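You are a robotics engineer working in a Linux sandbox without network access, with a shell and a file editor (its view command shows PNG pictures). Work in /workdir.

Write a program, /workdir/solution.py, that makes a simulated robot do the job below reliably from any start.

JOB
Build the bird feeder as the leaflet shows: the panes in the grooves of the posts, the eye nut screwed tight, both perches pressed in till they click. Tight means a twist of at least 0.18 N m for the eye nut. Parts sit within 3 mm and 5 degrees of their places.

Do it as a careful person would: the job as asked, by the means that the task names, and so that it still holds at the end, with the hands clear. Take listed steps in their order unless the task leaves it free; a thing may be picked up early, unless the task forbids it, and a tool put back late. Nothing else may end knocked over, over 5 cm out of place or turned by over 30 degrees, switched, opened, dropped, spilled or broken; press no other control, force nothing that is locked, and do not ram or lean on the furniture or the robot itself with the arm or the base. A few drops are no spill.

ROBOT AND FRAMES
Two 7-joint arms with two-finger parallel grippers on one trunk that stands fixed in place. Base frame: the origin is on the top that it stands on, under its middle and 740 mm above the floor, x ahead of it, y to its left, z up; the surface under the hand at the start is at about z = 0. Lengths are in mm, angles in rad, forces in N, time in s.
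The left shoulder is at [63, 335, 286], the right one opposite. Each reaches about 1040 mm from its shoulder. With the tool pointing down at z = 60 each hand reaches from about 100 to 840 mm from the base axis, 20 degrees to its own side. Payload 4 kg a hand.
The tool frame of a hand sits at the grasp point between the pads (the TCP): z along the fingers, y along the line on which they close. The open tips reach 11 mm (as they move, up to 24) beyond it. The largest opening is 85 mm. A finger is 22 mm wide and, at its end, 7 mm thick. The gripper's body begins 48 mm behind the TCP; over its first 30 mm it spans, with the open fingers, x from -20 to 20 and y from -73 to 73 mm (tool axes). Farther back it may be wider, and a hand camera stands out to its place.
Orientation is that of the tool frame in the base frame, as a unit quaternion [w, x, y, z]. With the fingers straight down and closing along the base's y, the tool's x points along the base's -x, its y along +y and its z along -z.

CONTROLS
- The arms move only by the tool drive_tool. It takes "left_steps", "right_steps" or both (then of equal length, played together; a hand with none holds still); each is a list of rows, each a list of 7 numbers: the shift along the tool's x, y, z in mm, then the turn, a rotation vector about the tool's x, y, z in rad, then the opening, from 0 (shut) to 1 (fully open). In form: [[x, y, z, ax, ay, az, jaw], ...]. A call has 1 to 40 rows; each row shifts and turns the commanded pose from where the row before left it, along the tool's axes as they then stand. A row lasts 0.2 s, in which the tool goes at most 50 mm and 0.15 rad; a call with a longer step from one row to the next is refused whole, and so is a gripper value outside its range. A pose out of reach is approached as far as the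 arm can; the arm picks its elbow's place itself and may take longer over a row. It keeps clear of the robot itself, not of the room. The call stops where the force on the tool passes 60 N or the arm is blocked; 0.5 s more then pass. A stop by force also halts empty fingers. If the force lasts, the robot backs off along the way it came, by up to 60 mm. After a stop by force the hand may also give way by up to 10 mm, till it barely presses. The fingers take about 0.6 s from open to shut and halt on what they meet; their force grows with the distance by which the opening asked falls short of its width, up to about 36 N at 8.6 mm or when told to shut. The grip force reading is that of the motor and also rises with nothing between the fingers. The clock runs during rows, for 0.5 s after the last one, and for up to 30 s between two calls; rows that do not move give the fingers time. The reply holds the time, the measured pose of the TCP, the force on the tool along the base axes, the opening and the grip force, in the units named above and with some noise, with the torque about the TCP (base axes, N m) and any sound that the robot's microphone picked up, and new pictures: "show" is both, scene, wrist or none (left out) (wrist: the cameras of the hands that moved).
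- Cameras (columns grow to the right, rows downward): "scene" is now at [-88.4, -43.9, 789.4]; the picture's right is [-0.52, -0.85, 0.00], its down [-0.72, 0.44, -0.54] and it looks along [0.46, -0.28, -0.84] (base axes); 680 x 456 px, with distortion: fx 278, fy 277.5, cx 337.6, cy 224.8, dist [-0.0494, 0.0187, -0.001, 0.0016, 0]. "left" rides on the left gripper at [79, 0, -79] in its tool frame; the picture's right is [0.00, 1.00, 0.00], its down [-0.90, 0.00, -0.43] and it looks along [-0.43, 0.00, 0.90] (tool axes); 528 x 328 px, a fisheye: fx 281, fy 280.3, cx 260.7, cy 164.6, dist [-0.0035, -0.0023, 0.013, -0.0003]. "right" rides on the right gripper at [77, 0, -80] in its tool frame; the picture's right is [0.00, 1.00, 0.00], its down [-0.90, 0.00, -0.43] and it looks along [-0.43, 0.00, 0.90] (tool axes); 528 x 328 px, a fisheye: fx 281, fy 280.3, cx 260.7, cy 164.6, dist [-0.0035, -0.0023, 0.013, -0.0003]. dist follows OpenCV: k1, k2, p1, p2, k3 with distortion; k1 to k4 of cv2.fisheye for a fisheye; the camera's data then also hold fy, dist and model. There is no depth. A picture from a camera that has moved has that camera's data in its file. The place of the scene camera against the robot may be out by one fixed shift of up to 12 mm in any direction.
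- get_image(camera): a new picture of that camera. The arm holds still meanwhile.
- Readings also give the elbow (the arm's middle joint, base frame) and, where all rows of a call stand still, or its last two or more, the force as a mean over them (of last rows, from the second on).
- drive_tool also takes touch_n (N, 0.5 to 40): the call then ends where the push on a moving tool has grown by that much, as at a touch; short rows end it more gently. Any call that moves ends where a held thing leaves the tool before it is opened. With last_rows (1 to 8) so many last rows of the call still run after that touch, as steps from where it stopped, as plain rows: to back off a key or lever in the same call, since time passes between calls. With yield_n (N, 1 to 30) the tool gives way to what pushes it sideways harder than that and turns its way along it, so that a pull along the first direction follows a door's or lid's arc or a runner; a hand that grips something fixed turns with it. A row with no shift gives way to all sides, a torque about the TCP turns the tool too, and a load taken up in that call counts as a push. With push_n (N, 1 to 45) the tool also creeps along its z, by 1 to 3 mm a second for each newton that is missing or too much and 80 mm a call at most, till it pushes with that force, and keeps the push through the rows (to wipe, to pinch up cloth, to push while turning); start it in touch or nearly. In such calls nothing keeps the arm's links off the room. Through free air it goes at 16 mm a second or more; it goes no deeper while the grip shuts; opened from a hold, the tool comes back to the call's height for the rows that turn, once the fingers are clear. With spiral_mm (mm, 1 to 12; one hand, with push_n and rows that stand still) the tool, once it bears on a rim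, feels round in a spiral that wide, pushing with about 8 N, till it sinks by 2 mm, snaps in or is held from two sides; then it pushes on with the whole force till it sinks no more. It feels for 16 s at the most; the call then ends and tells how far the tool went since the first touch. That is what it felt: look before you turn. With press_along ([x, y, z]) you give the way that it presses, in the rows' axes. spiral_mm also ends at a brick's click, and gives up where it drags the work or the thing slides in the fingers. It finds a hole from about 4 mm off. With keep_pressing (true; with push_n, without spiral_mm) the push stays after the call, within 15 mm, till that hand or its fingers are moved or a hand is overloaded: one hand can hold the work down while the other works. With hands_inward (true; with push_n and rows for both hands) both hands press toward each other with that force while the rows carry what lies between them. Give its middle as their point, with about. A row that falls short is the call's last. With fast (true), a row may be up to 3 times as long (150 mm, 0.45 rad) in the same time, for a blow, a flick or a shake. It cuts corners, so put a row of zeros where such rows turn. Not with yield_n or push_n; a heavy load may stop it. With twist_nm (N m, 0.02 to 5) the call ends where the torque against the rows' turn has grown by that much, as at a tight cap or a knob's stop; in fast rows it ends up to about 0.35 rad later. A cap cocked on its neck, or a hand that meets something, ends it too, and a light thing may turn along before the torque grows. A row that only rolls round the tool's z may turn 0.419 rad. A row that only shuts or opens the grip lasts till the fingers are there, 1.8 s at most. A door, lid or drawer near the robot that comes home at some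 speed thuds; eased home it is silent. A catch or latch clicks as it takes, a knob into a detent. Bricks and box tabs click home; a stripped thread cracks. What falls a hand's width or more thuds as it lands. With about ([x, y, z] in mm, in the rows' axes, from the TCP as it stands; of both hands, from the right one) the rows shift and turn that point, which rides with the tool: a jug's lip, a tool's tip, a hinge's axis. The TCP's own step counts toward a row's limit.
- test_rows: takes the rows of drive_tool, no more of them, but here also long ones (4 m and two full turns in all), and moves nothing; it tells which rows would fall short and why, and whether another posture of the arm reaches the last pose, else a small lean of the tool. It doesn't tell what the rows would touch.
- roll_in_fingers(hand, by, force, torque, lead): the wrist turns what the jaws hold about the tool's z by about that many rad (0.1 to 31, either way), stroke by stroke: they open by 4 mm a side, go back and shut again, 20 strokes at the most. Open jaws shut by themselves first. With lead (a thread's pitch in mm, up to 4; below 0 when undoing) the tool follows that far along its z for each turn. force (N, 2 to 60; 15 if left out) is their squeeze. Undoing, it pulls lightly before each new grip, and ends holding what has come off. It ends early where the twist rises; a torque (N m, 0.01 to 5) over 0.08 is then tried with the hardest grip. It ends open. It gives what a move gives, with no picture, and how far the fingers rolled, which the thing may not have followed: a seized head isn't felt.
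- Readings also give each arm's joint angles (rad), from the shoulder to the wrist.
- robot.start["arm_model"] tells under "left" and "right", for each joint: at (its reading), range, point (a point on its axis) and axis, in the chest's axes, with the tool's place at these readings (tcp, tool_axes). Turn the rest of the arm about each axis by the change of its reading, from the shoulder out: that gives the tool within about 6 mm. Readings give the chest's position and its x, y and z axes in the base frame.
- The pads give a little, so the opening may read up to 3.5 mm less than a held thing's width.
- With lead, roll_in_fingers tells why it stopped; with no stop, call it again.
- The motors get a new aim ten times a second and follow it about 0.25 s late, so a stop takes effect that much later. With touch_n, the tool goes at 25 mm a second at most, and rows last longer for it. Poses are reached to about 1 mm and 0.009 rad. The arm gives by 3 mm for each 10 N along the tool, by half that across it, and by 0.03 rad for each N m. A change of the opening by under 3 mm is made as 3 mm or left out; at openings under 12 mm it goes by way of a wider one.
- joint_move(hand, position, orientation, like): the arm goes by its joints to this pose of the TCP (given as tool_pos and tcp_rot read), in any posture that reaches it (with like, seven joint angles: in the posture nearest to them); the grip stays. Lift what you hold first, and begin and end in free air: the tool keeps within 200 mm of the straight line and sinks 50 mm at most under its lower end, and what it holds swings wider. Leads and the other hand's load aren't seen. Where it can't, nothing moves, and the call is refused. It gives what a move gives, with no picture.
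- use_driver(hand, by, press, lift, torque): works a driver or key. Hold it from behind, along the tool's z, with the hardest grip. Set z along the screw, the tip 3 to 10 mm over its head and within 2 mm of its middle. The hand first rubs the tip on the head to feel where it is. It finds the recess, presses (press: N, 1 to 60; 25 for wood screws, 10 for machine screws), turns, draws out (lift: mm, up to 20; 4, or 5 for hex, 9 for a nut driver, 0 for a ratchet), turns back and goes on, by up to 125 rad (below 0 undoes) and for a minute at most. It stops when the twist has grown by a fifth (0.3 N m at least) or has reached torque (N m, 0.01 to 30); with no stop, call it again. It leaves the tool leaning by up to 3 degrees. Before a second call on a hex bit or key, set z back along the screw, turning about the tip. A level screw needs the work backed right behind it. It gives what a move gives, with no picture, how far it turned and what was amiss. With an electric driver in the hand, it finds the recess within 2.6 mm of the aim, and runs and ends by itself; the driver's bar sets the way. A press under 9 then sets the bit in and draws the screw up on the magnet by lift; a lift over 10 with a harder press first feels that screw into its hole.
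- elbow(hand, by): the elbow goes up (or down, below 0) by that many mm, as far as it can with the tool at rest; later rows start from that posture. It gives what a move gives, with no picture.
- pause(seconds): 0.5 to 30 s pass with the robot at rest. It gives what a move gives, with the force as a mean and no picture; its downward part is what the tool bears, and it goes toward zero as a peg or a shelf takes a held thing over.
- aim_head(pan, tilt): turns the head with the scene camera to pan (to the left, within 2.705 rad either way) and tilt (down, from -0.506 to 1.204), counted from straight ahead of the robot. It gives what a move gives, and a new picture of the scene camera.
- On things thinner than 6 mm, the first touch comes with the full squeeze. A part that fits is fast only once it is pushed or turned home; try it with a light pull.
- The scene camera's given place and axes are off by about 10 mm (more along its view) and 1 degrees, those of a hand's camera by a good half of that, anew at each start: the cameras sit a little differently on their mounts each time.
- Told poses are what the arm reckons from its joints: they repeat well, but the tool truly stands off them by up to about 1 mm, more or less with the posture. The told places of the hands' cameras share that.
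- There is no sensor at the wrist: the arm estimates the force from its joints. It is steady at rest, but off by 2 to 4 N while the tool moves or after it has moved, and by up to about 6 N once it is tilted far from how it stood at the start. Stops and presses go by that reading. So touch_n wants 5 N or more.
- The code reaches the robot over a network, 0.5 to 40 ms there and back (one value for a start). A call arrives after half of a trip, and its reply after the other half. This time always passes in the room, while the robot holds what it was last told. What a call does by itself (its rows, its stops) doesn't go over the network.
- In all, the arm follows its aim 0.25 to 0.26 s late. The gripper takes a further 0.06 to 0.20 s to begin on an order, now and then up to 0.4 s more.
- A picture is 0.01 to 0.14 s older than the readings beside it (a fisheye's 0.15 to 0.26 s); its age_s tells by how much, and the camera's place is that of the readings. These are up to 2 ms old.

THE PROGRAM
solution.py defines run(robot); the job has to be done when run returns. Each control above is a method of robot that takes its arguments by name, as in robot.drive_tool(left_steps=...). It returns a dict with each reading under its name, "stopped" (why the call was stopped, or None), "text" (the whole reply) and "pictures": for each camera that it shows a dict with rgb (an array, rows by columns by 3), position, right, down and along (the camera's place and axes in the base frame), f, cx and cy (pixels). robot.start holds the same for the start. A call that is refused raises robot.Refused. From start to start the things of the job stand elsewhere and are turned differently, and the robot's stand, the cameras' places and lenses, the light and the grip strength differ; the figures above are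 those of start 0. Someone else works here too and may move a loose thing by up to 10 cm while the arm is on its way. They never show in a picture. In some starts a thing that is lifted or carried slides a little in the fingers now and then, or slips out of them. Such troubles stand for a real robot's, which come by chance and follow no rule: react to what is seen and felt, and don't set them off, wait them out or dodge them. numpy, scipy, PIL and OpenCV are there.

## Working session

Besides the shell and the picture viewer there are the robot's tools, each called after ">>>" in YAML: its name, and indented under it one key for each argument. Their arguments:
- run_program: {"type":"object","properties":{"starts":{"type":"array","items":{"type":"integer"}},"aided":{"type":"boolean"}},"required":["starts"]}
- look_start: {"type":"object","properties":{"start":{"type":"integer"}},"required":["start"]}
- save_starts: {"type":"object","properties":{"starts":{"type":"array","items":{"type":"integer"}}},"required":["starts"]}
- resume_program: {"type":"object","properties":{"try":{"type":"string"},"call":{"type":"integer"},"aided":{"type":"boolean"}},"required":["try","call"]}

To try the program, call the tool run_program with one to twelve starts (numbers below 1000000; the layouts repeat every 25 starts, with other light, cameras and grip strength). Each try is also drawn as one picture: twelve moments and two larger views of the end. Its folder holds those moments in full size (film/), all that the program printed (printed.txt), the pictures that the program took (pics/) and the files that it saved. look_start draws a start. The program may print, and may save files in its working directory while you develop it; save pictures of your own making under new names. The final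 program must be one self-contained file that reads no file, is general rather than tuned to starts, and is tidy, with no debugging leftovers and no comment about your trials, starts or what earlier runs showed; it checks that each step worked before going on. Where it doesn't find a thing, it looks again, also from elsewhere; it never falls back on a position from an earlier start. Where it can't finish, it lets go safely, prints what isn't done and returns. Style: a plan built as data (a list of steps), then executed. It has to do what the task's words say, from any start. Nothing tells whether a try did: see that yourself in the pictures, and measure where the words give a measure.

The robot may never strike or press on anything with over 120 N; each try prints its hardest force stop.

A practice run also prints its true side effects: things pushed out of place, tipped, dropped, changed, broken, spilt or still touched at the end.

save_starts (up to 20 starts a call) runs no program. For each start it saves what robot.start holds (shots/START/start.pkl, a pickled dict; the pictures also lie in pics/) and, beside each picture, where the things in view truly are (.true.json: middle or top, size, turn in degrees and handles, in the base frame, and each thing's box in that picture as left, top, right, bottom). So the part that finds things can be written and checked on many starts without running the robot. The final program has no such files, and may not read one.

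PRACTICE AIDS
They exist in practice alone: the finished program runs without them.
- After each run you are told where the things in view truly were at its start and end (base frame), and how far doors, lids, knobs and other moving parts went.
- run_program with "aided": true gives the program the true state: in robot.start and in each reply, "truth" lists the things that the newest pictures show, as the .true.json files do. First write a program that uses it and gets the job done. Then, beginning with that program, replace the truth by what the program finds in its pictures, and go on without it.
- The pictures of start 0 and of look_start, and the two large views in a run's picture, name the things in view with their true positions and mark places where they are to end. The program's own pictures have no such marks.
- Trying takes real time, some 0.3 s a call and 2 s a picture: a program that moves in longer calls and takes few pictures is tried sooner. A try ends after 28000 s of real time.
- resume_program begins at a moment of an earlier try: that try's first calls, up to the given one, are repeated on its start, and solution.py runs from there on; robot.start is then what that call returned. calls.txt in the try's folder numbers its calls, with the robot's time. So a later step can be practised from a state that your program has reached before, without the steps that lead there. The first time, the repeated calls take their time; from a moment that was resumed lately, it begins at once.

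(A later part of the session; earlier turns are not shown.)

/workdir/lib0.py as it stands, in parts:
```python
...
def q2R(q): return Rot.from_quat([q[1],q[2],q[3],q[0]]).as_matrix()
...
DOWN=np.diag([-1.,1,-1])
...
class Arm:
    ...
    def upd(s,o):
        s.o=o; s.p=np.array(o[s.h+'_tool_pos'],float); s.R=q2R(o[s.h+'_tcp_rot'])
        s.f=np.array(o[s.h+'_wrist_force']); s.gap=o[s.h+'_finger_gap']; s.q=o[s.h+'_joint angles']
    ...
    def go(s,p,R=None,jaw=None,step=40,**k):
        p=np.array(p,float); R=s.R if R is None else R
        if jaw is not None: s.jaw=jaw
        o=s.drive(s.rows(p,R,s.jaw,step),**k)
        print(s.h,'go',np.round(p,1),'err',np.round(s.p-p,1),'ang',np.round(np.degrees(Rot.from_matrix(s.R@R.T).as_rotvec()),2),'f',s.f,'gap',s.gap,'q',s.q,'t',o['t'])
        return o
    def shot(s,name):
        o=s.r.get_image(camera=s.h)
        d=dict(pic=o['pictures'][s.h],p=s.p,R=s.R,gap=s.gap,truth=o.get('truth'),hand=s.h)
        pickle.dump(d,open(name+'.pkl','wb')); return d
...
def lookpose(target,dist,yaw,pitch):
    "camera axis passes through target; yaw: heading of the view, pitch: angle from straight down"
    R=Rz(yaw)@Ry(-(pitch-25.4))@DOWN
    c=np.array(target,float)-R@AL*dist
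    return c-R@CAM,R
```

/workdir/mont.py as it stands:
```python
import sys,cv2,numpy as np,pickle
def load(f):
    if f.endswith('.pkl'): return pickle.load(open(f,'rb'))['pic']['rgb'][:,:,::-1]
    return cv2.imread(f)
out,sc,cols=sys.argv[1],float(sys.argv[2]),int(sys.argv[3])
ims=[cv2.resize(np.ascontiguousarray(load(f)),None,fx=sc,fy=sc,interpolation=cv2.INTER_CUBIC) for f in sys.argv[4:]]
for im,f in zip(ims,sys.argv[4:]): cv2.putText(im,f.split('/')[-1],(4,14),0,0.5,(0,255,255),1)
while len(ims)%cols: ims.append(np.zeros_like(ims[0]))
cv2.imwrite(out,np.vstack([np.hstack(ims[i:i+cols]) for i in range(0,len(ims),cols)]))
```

View /workdir/v/a.png

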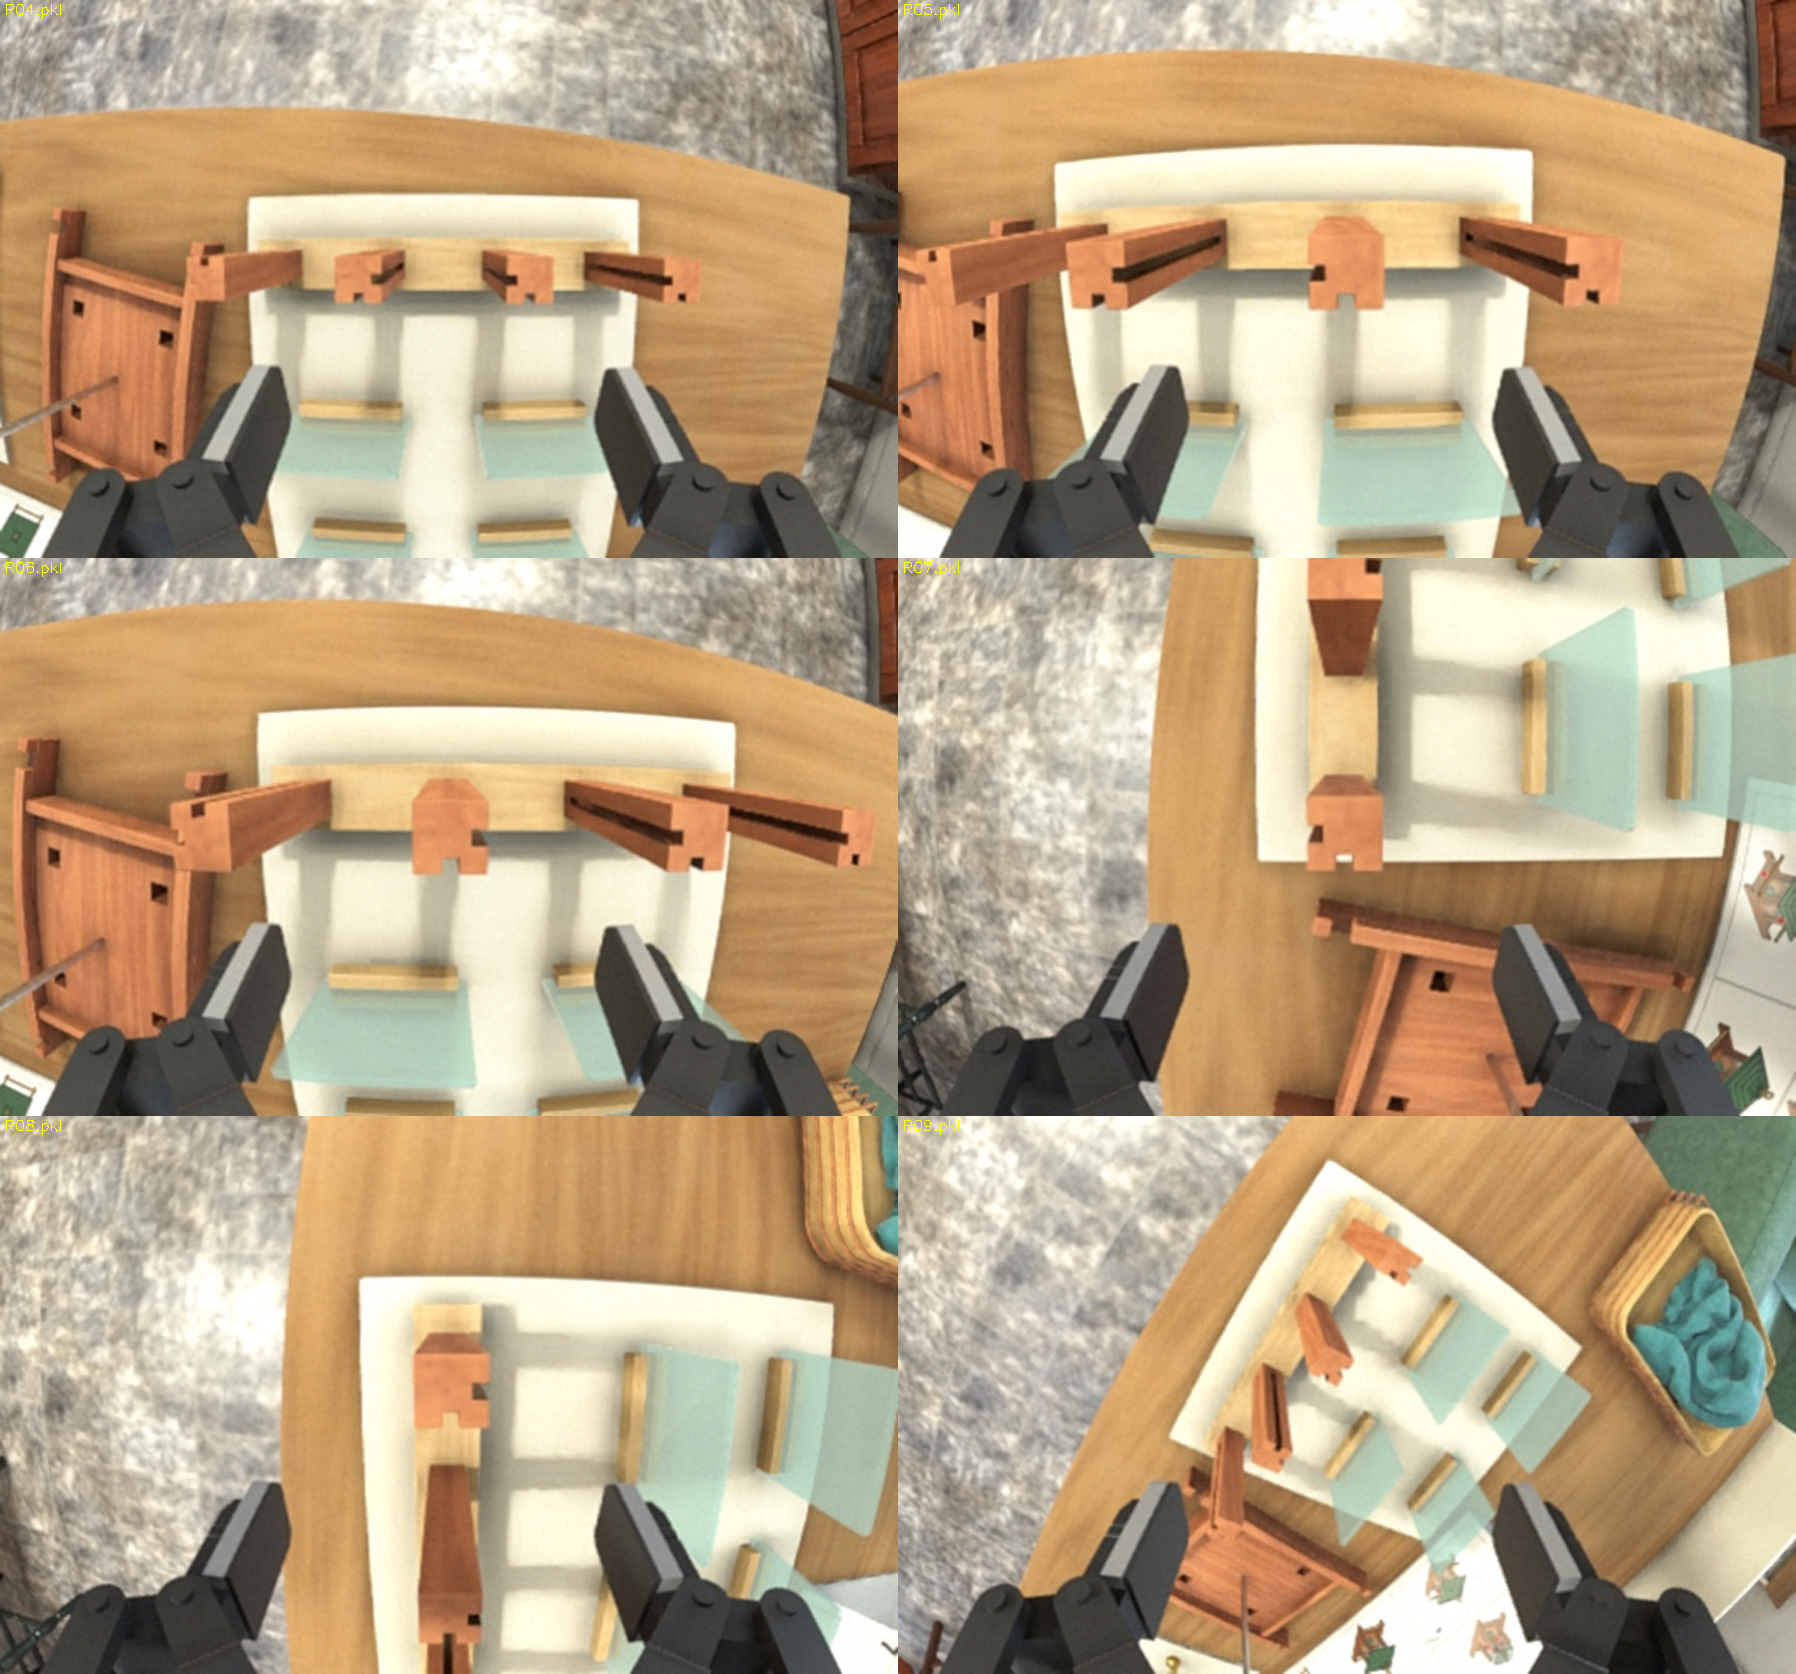

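View /workdir/v/b.png

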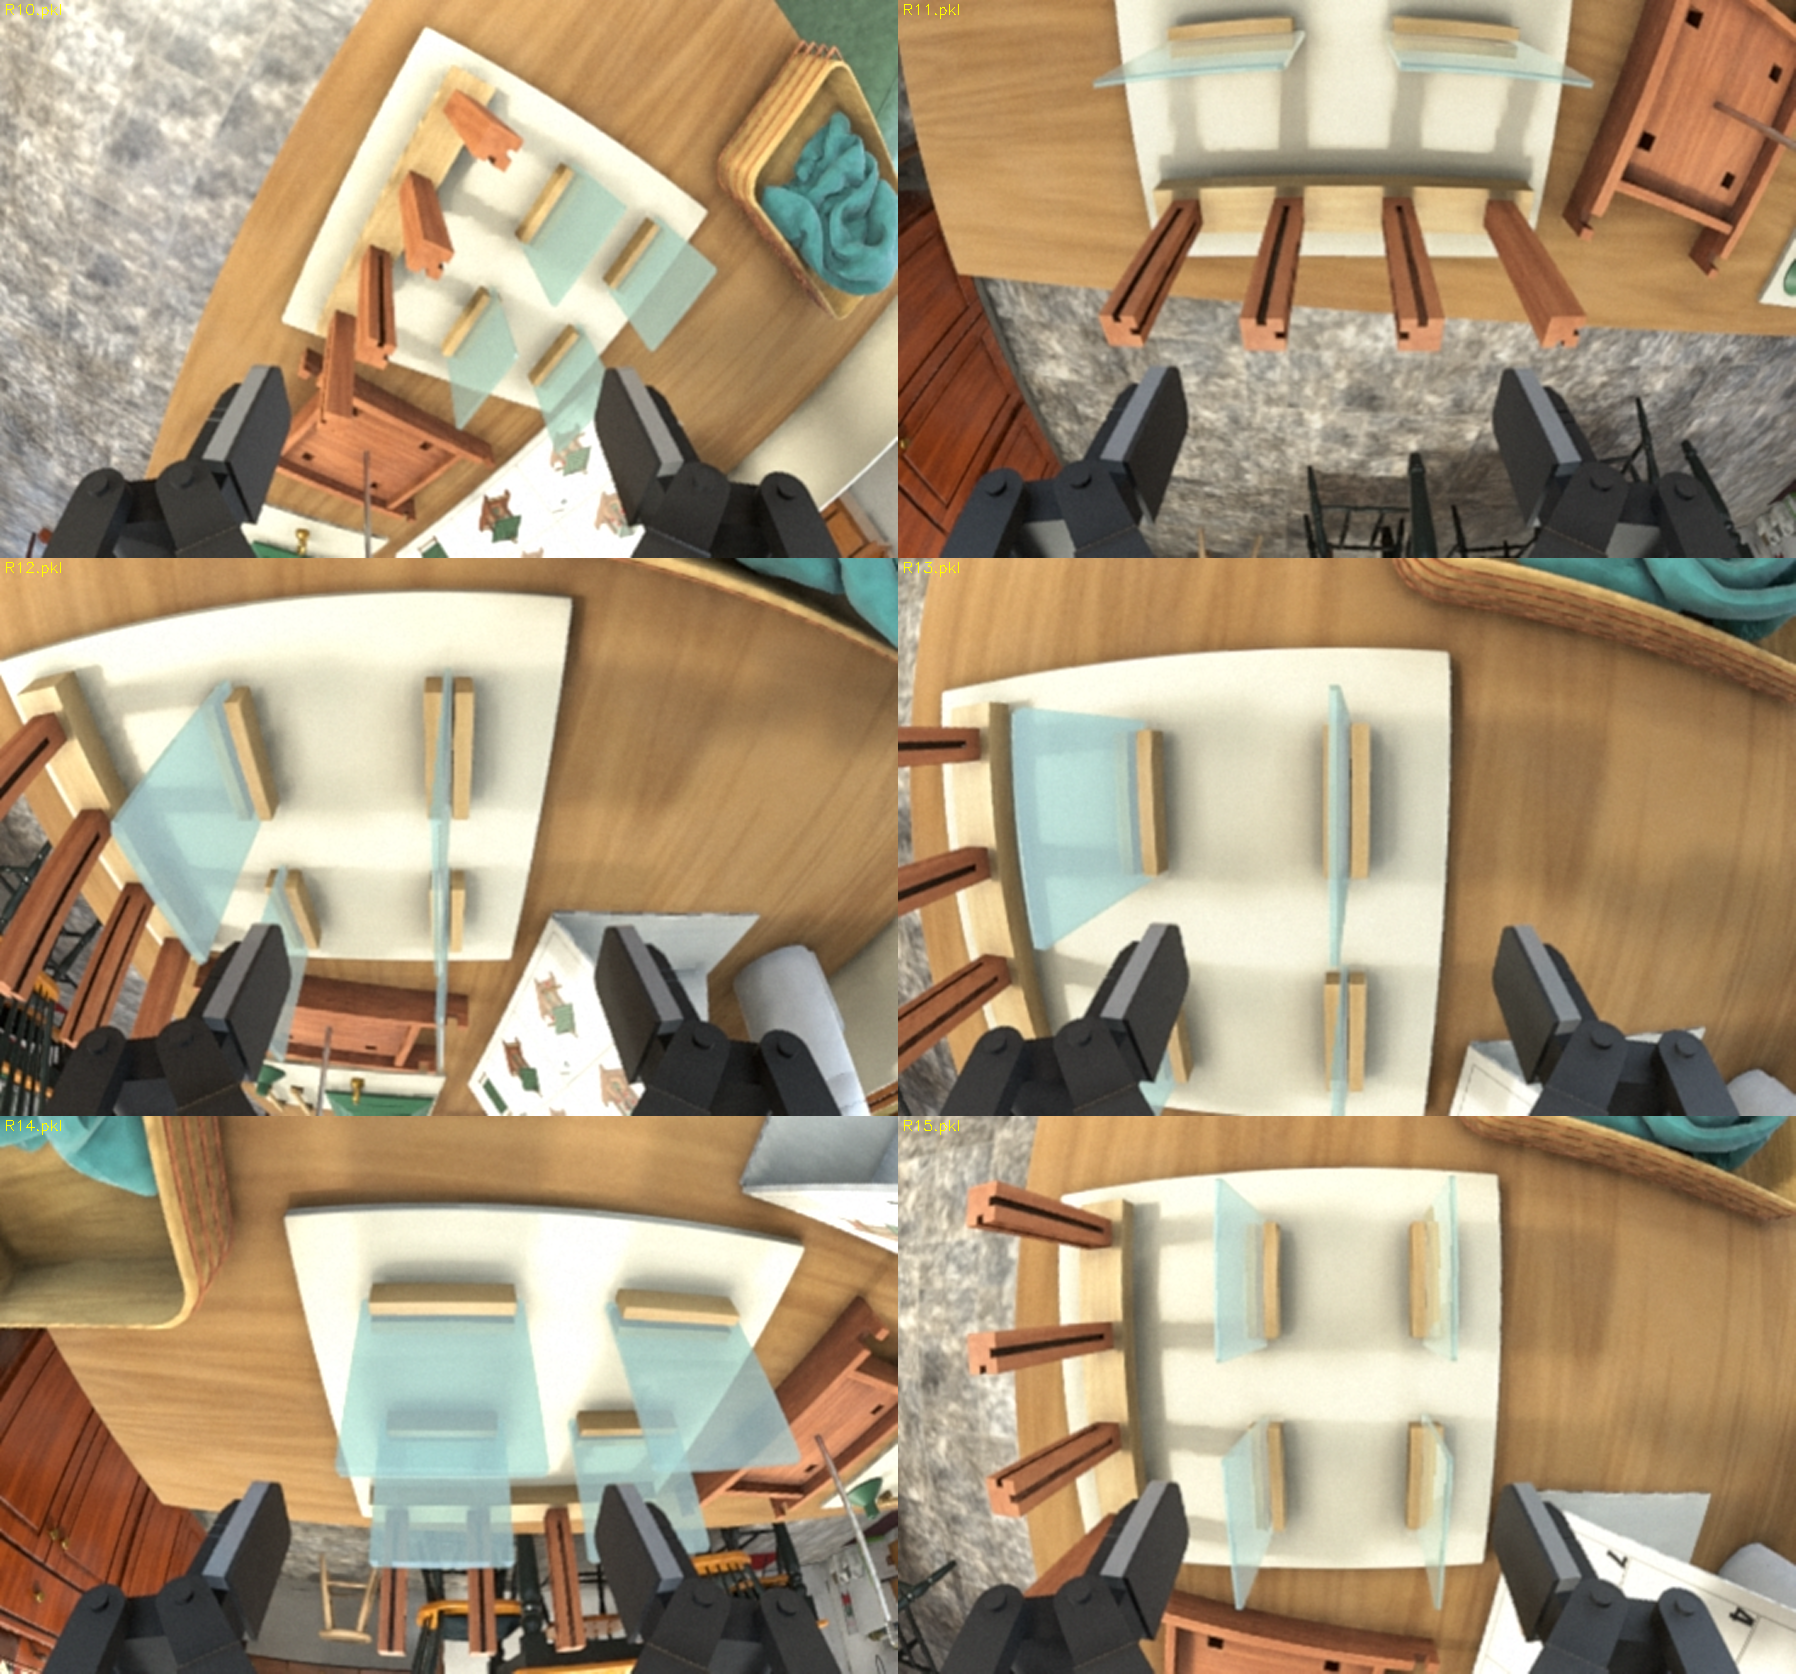

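```bash
cd /workdir
cat > geo.py <<'E'
import numpy as np, cv2, pickle
from scipy.spatial.transform import Rotation as Rot
def rv2R(v): return Rot.from_rotvec(v).as_matrix()
class Cam:
    def __init__(s,pic,delta=np.zeros(6)):
        s.pic=pic; R=np.array([pic['right'],pic['down'],pic['along']],float).T
        u,_,vt=np.linalg.svd(R); s.R0=u@vt; s.c0=np.array(pic['position'],float)
        s.f=np.array([pic['f'],pic['fy']]); s.pp=np.array([pic['cx'],pic['cy']]); s.k=np.array(pic['dist']); s.set(delta)
    def set(s,d): s.R=s.R0@rv2R(d[3:6]); s.c=s.c0+s.R0@d[:3]; return s
    def proj(s,P):
        Q=(np.asarray(P,float)-s.c)@s.R; r=np.hypot(Q[...,0],Q[...,1])+1e-12; t=np.arctan2(r,Q[...,2]); t2=t*t;k=s.k
        td=t*(1+t2*(k[0]+t2*(k[1]+t2*(k[2]+t2*k[3]))))
        return Q[...,:2]*(td/r)[...,None]*s.f+s.pp
    def ray(s,uv):
        m=(np.asarray(uv,float)-s.pp)/s.f; td=np.linalg.norm(m,axis=-1)+1e-12; t=td.copy();k=s.k
        for _ in range(8):
            t2=t*t; t=td/(1+t2*(k[0]+t2*(k[1]+t2*(k[2]+t2*k[3]))))
        return np.concatenate([m*(np.sin(t)/td)[...,None],np.cos(t)[...,None]],-1)@s.R.T
    def plane(s,uv,z):
        d=s.ray(uv); return s.c+d*((z-s.c[2])/d[...,2])[...,None]
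def ortho(cam,o,ex,ey,w,h,res,img=None):
    u,v=np.meshgrid((np.arange(int(w/res))+.5)*res-w/2,(np.arange(int(h/res))+.5)*res-h/2)
    P=np.array(o,float)+u[...,None]*np.array(ex)+v[...,None]*np.array(ey)
    m=cam.proj(P).astype(np.float32)
    return cv2.remap(cam.pic['rgb'] if img is None else img,m[...,0],m[...,1],cv2.INTER_CUBIC)
def ld(f): return pickle.load(open(f,'rb'))
E
cat > ba0.py <<'E'
from geo import *
import glob,sys
from scipy.optimize import least_squares
for H in 'RL':
    fs=sorted(glob.glob(f'runs/006_start0/{H}*.pkl')); D=[ld(f) for f in fs]; C=[Cam(d['pic']) for d in D]
    # dense patches of the table plane, matched between views
    obs=[]
    O=[];res=1.0
    for c in C:
        g=cv2.cvtColor(c.pic['rgb'],cv2.COLOR_RGB2GRAY)
        k,de=cv2.SIFT_create(contrastThreshold=0.015).detectAndCompute(cv2.resize(g,None,fx=2,fy=2,interpolation=cv2.INTER_CUBIC),None)
        O.append(((np.array([a.pt for a in k])-0.25+.5)/2-.5,de))
    bf=cv2.BFMatcher()
    def err(ci,cj,a,b):
        r1=ci.ray(a);r2=cj.ray(b);t=cj.c-ci.c;t=t/np.linalg.norm(t)
        n1=np.cross(t,r1);n2=np.cross(t,r2)
        return 281*np.sum(n1*r2,1)/np.sqrt((n1**2).sum(1)+(n2**2).sum(1))
    for i in range(len(C)):
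        for j in range(i):
            if np.linalg.norm(C[i].c-C[j].c)<30: continue
            m=[a for a,b in bf.knnMatch(O[i][1],O[j][1],k=2) if a.distance<0.7*b.distance]
            if len(m)<8: continue
            a=O[i][0][[x.queryIdx for x in m]];b=O[j][0][[x.trainIdx for x in m]]
            ok=(abs(err(C[i],C[j],a,b))<8)&(np.linalg.norm(a-b,axis=1)>4)
            if ok.sum()>=8: obs.append((i,j,a[ok],b[ok]))
    def f(x):
        for c in C:c.set(x[:6]*[1,1,1,.01,.01,.01])
        return np.concatenate([err(C[i],C[j],a,b) for i,j,a,b in obs])
    r=least_squares(f,np.zeros(6),loss='soft_l1',f_scale=1); r=least_squares(f,r.x,loss='cauchy',f_scale=.4)
    print(H,len(obs),len(r.fun),r.x.round(2),np.median(abs(r.fun)))
    np.save(f'delta0_{H}.npy',r.x*[1,1,1,.01,.01,.01])
E
time python3 ba0.py
python3 - <<'E'
from geo import *
from lib0 import q2R
for s in range(0,25,3):
    d=ld(f'shots/{s}/start.pkl')
    for h in ('right',):
        c=Cam(d['pictures'][h]); R=q2R(d[h+'_tcp_rot']); p=np.array(d[h+'_tool_pos'])
        print(s,(R.T@(c.c-p)).round(1),(R.T@c.R)[:,2].round(3),c.f,c.pp,c.k,d['pictures'][h]['age_s'])
E
```

```text
R 159 24092 [ 0.49  0.23 -6.84  0.31  0.24 -0.51] 0.1337748914167124
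L 258 32561 [ 1.59  9.43  2.59  0.44 -0.43  0.26] 0.13830613886999568
0 [ 77.   -0.8 -79.6] [-0.43   0.001  0.903] [281.  280.3] [260.7 164.6] [-0.0035 -0.0023  0.013  -0.0003] 0.205
3 [ 76.7  -0.1 -79.8] [-0.429  0.002  0.903] [281.  280.3] [260.7 164.6] [-0.0035 -0.0023  0.013  -0.0003] 0.217
6 [ 77.   -0.3 -80. ] [-0.429  0.001  0.903] [281.  280.3] [260.7 164.6] [-0.0035 -0.0023  0.013  -0.0003] 0.189
9 [ 77.   -0.1 -79.5] [-0.429  0.002  0.903] [281.  280.3] [260.7 164.6] [-0.0035 -0.0023  0.013  -0.0003] 0.229
12 [ 77.    0.1 -80.1] [-0.43  -0.001  0.903] [281.  280.3] [260.7 164.6] [-0.0035 -0.0023  0.013  -0.0003] 0.218
15 [ 77.1  -0.3 -80. ] [-0.43  -0.001  0.903] [281.  280.3] [260.7 164.6] [-0.0035 -0.0023  0.013  -0.0003] 0.182
18 [ 77.   -0.6 -79.8] [-0.43   0.001  0.903] [281.  280.3] [260.7 164.6] [-0.0035 -0.0023  0.013  -0.0003] 0.236
21 [ 76.9  -0.6 -79.7] [-0.431 -0.001  0.902] [281.  280.3] [260.7 164.6] [-0.0035 -0.0023  0.013  -0.0003] 0.212
24 [ 77.3  -0.3 -79.9] [-0.43   0.     0.903] [281.  280.3] [260.7 164.6] [-0.0035 -0.0023  0.013  -0.0003] 0.177
real	0m30.106s
user	0m50.700s
sys	0m0.869s
```

```bash
cd /workdir; python3 - <<'E'
s=open('ba0.py').read()
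s=s[:s.index('    def f(x):')]+'''
    def f(x):
        for c in C:
            c.set(x[:6]*[1,1,1,.01,.01,.01])
            if len(x)>6:
                c.f=np.array([281,280.3])+x[6:8]; c.pp=np.array([260.7,164.6])+x[8:10]; c.k=np.array(c.pic['dist'])+[x[10]*.01,x[11]*.01,0,0]
        return np.concatenate([err(C[i],C[j],a,b) for i,j,a,b in obs])
    x=np.load(f'delta0_{H}.npy')/[1,1,1,.01,.01,.01]
    r=least_squares(f,np.r_[x,np.zeros(6)],loss='cauchy',f_scale=.4)
    print(H,len(obs),len(r.fun),r.x.round(2),np.median(abs(r.fun)))
    x0=r.x.copy()
    # per-view pose freedom
    def g(y):
        f(y[:12]) if False else None
        x=y[:12]
        for n,c in enumerate(C):
            c.set((x[:6]+y[12+6*n:18+6*n])*[1,1,1,.01,.01,.01])
            c.f=np.array([281,280.3])+x[6:8]; c.pp=np.array([260.7,164.6])+x[8:10]; c.k=np.array(c.pic['dist'])+[x[10]*.01,x[11]*.01,0,0]
        return np.concatenate([err(C[i],C[j],a[:60],b[:60]) for i,j,a,b in obs]+[y[12:]*np.tile([.4,.4,.4,1.5,1.5,1.5],len(C))])
    r=least_squares(g,np.r_[x0,np.zeros(6*len(C))],loss='cauchy',f_scale=.4,max_nfev=12)
    print(r.x[:12].round(2),np.median(abs(r.fun))); print(r.x[12:].reshape(-1,6).std(0).round(3))
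'''
open('ba1.py','w').write(s)
E
time python3 ba1.py
```

```text
R 159 24092 [ 0.31 -0.02 -7.18  0.62 -0.25 -0.5   0.07 -0.09 -1.37 -0.81  0.18 -0.14] 0.12089339124505222
[  0.59   1.19 -10.54   0.46  -0.    -0.45   0.7    0.7   -0.56  -0.18
   0.04  -0.09] 0.09731868816360005
[0.727 0.444 1.14  0.051 0.063 0.064]
L 258 32561 [ 1.46  9.21  2.38  0.66 -0.89  0.21  0.24  0.15 -1.33 -0.66 -0.12  0.03] 0.12766417572565167
[ 1.53  9.5   1.49  0.47 -0.71  0.16  0.84  0.82 -0.89 -0.22 -0.26  0.1 ] 0.13280995788492084
[0.289 0.431 0.546 0.097 0.14  0.055]
real	2m21.529s
user	2m46.915s
sys	0m0.967s
```

```bash
cd /workdir; cat >> geo.py <<'E'
def c0(n): return Cam(ld(f'runs/006_start0/{n}.pkl')['pic'],np.load(f'delta0_{n[0]}.npy'))
def Rz(a): return Rot.from_euler('z',a,degrees=True).as_matrix()
def grid(im,w,h,res,ox=0,oy=0,step=10,flip=True):
    im=np.ascontiguousarray(im[:,:,::-1]).copy()
    for a in np.arange(np.ceil((ox-w/2)/step)*step,ox+w/2,step):
        x=int(round((a-ox+w/2)/res-.5)); im[::4,x:x+1]=(255,255,0); cv2.putText(im,'%d'%a,(x+1,10),0,0.35,(0,0,0),2);cv2.putText(im,'%d'%a,(x+1,10),0,0.35,(255,255,0),1)
    for a in np.arange(np.ceil((oy-h/2)/step)*step,oy+h/2,step):
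        y=int(round((oy-a+h/2)/res-.5)); im[max(y,0):y+1,::4]=(255,255,0); cv2.putText(im,'%d'%a,(1,y-1),0,0.35,(0,0,0),2);cv2.putText(im,'%d'%a,(1,y-1),0,0.35,(255,255,0),1)
    return im
E
python3 - <<'E'
from geo import *
F=np.array([517,-238,0.]);R=Rz(-7)
rows=[]
rows.append(grid(ortho(c0('L07'),F+R@[0,75,25],R[:,0],[0,0,-1],270,64,.18),270,64,.18,0,25))
rows.append(grid(ortho(c0('L10'),F+R@[0,75,25],R[:,0],[0,0,-1],270,64,.18),270,64,.18,0,25))
# heights by plane sweep
views=[c0(n) for n in ['L00','L01','L02','L03','R17','R18','R19','R20']]
def sweep(c,w,h,zs):
    out=[]
    for z in zs:
        I=np.array([ortho(v,F+R@[c[0],c[1],z],R[:,0],-R[:,1],w,h,.5).astype(float).mean(2) for v in views])
        I=(I-I.mean((1,2),keepdims=True))/I.std((1,2),keepdims=True)
        out.append((I.mean(0)**2).mean())
    return zs[np.argmax(out)],round(max(out),2)
zs=np.arange(5,60,.5)
print('socket',[sweep((a,b),22,22,zs) for a in(45,-45) for b in (45,-45)])
print('rail',[sweep((a,b),30,18,zs) for a in(110,-110) for b in (70,-70)])
print('endwall',[sweep((a,0),16,60,zs) for a in(75,-75)])
cv2.imwrite('v/a.png',np.vstack(rows))
E
```

```text
socket [(np.float64(17.0), np.float64(0.95)), (np.float64(17.5), np.float64(0.96)), (np.float64(17.0), np.float64(0.95)), (np.float64(17.5), np.float64(0.95))]
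rail [(np.float64(31.5), np.float64(0.78)), (np.float64(30.0), np.float64(0.58)), (np.float64(32.5), np.float64(0.76)), (np.float64(30.5), np.float64(0.73))]
endwall [(np.float64(29.0), np.float64(0.9)), (np.float64(28.5), np.float64(0.87))]
```

View /workdir/v/a.png

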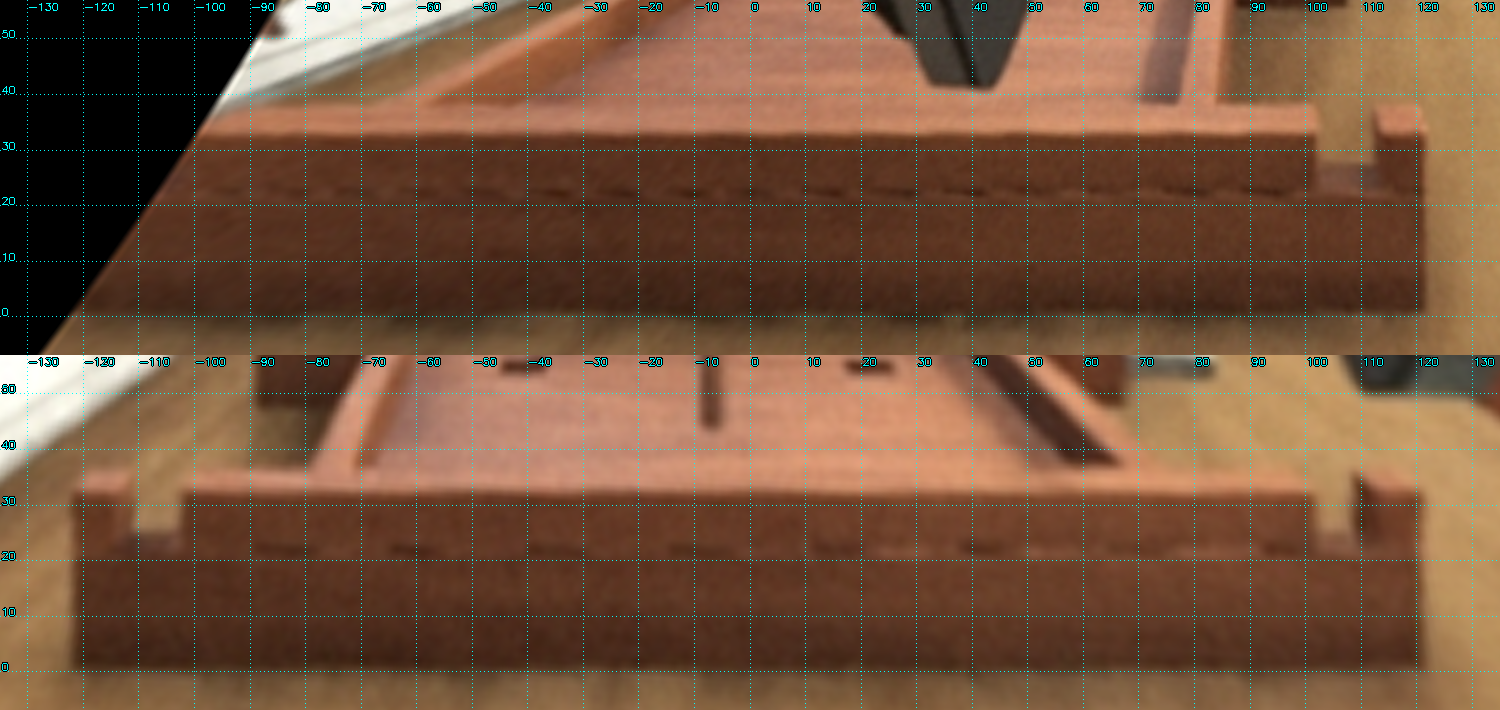

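```bash
cd /workdir; python3 - <<'E'
from geo import *
F=np.array([517,-238,0.]);R=Rz(-7)
views=[c0(n) for n in ['L00','L01','L02','L03','R17','R18','R19','R20','L04','L06']]
def med(z,w,h,res,o=(0,0)): return grid(np.median([ortho(v,F+R@[o[0],o[1],z],R[:,0],-R[:,1],w,h,res) for v in views],0).astype(np.uint8),w,h,res,*o)
a=med(33,260,170,.25); b=med(17.5,170,170,.25)
cv2.imwrite('v/a.png',np.hstack([a,b]))
E
```

```text
(no output)
```

View /workdir/v/a.png

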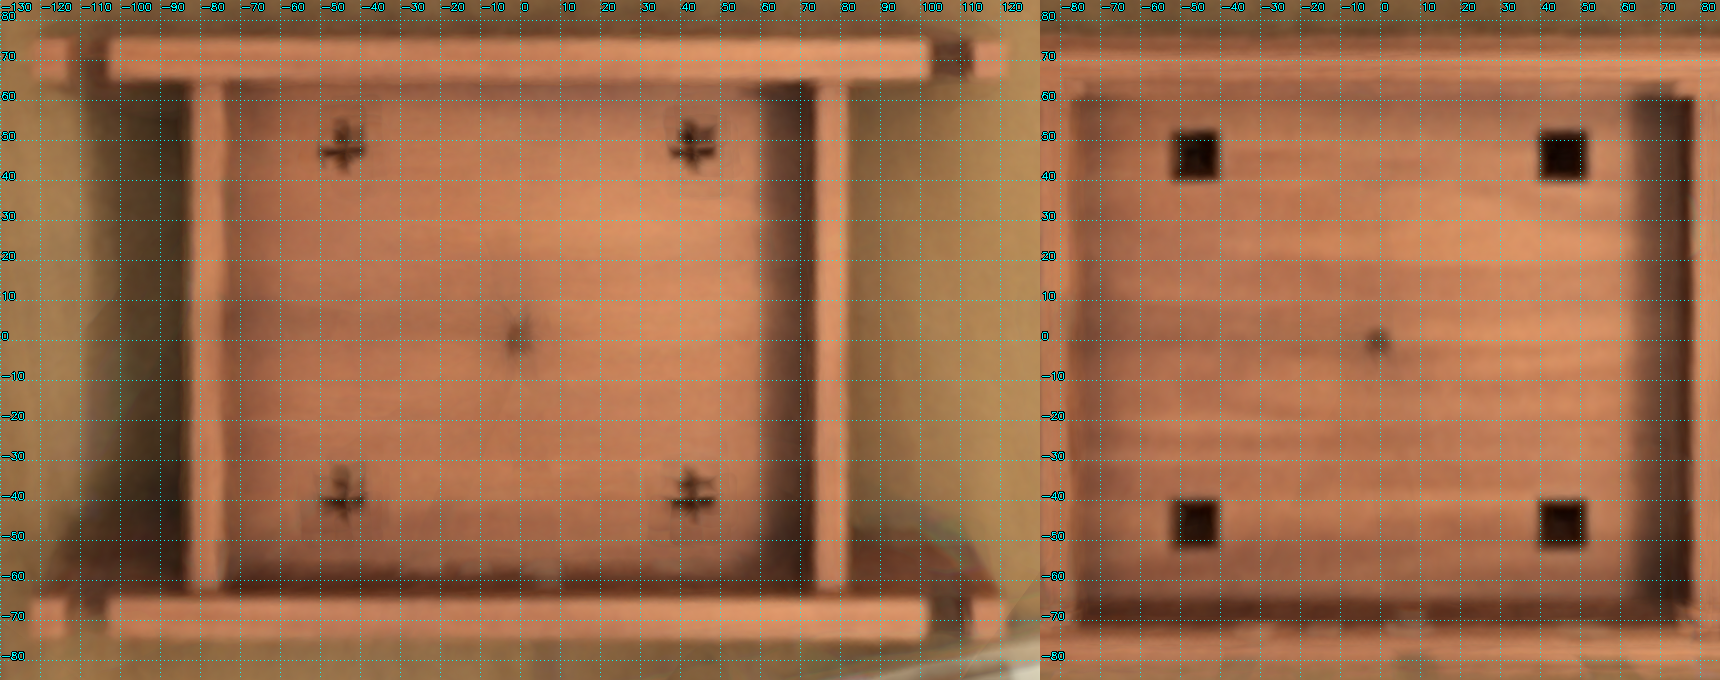

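```bash
cd /workdir; python3 - <<'E'
from geo import *
def side(n,c,w,h,res,zc):
    v=c0(n); c=np.array([*c,zc],float); d=c-v.c; d[2]=0; d/=np.linalg.norm(d); ex=np.array([d[1],-d[0],0])
    return grid(ortho(v,c,ex,[0,0,-1],w,h,res),w,h,res,0,zc,5)
def top(n,c,z,w,h,res,yaw): 
    R=Rz(yaw); return grid(ortho(c0(n),[*c,z],R[:,0],-R[:,1],w,h,res),w,h,res,0,0,5)
r1=np.hstack([side('L16',(637,-11),70,60,.125,30),side('L23',(502,-20),40,60,.125,30),side('L16',(502,-20),40,60,.125,30),side('L17',(502,-20),40,60,.125,30)])
R=Rz(-1)
a=grid(ortho(c0('L23'),np.array([474,121,45]),R[:,1],[0,0,-1],190,90,.2),190,90,.2,0,45,10)
b=top('L22',(474,121),76,45,45,.1,-1)
r2=np.hstack([a,b]); r2=np.pad(r2,((0,0),(0,r1.shape[1]-r2.shape[1]),(0,0)))
r3=np.hstack([top('L12',(637,-11),48,30,30,.1,0),top('R05',(633,-516),141,30,30,.1,5),top('R06',(627,-451),141,30,30,.1,5),top('R07',(621,-387),141,30,30,.1,5),top('R08',(640,-581),141,30,30,.1,5)])
r3=np.pad(r3,((0,0),(0,r1.shape[1]-r3.shape[1]),(0,0)))
cv2.imwrite('v/a.png',np.vstack([r1,r2,r3]))
E
```

```text
(no output)
```

View /workdir/v/a.png

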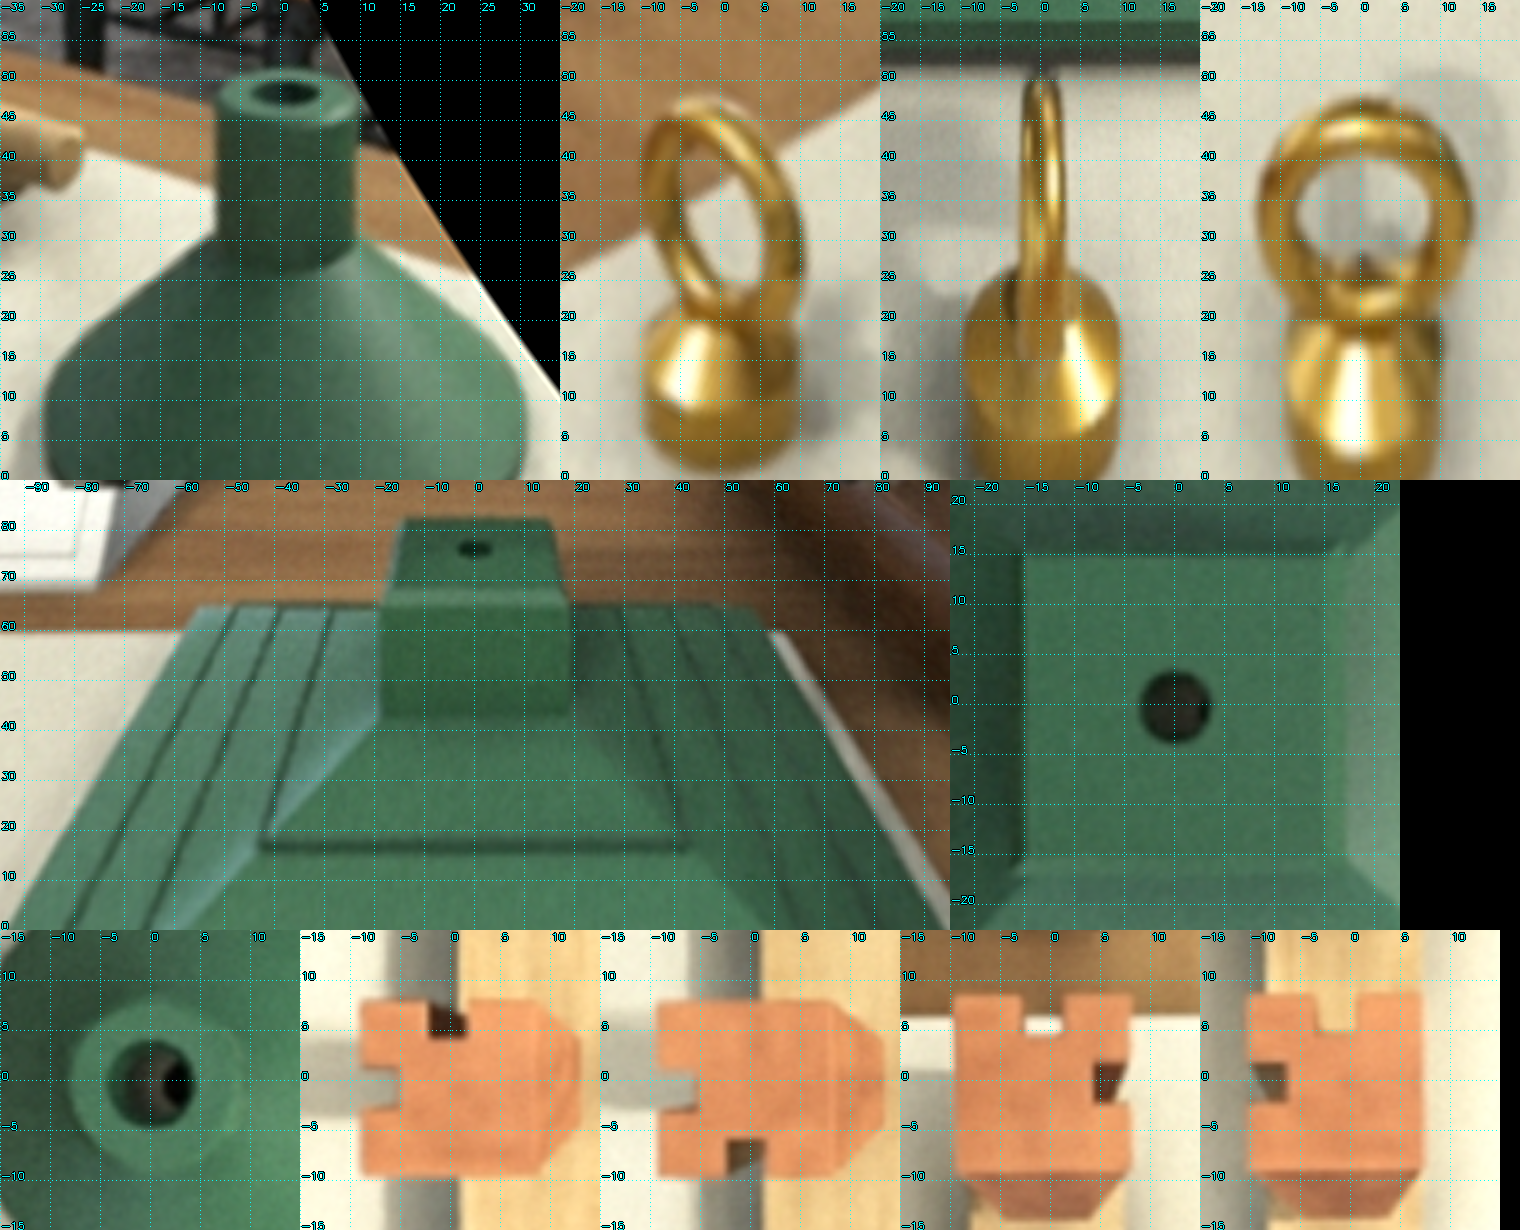

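```bash
cd /workdir
cat > e3.py <<'E'
import time
def campose(o,h):
    p=o['pictures'][h]; return np.array(p['position']),np.array([p['right'],p['down'],p['along']]).T
def run(robot):
    L=Arm(robot,'left'); A=Arm(robot,'right')
    L.go([450,200,330],DOWN)
    A.go([480,-300,330],Rz(90)@DOWN)
    for i in range(6):
        o=robot.pause(seconds=0.5); print('pause',o['right_tool_pos'],o['right_tcp_rot'],o['right_joint angles'],o['right_wrist_force'],o['right_moment'])
    for i in range(2):
        c,R=campose(robot.get_image(camera='right'),'right'); print('cam',c,R[:,2],R[:,0])
    def step(row,n=1,**k):
        o=robot.drive_tool(right_steps=[row]*n,**k); A.upd(o); o2=robot.pause(seconds=0.5)
        print('step',row,n,o['right_tool_pos'],o2['right_tool_pos'],np.degrees(Rot.from_matrix(q2R(o2['right_tcp_rot'])@(Rz(90)@DOWN).T).as_rotvec()).round(2),o2['right_wrist_force'],o['right_finger_gap'],o['t'])
    for i in range(4): step([0,0,0,0,0,0,1])
    for i in range(6): step([0.2,0,0,0,0,0,1])
    for i in range(6): step([0,-0.3,0,0,0,0,1])
    for i in range(4): step([0,0,0.3,0,0,0,1])
    for i in range(4): step([0,0,0,0.003,0,0,1])
    for i in range(2): step([30,0,0,0,0,0,1]); step([-30,0,0,0,0,0,1])
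    print(robot.test_rows(right_steps=[[0,0,0,0,0,-3,1],[400,400,0,0,0,0,1]]))
    A.go([480,-120,250],Rz(180)@DOWN)
    p,R=lookpose((480,-120,320),290,270,85); L.go([480,130,330],Rz(135)@DOWN); L.go([480,130,330],Rz(270)@DOWN); L.go(p,R)
    k=0
    for yaw,jaw in[(180,1),(180,.1),(270,.1),(270,.25),(270,.5),(270,1),(90,1),(90,0)]:
        if abs(yaw-90)<1: A.go([480,-120,250],Rz(180)@DOWN)
        A.go([480,-120,250],Rz(yaw)@DOWN,jaw); A.upd(robot.pause(seconds=1)); L.upd(A.o)
        d=L.shot('G%d'%k); d['rp']=A.p; d['rR']=A.R; d['rgap']=A.gap; pickle.dump(d,open('G%d.pkl'%k,'wb')); A.shot('H%d'%k); k+=1
    print(A.o['text'])
E
cat lib0.py e3.py > solution.py
```

```text
(no output)
```

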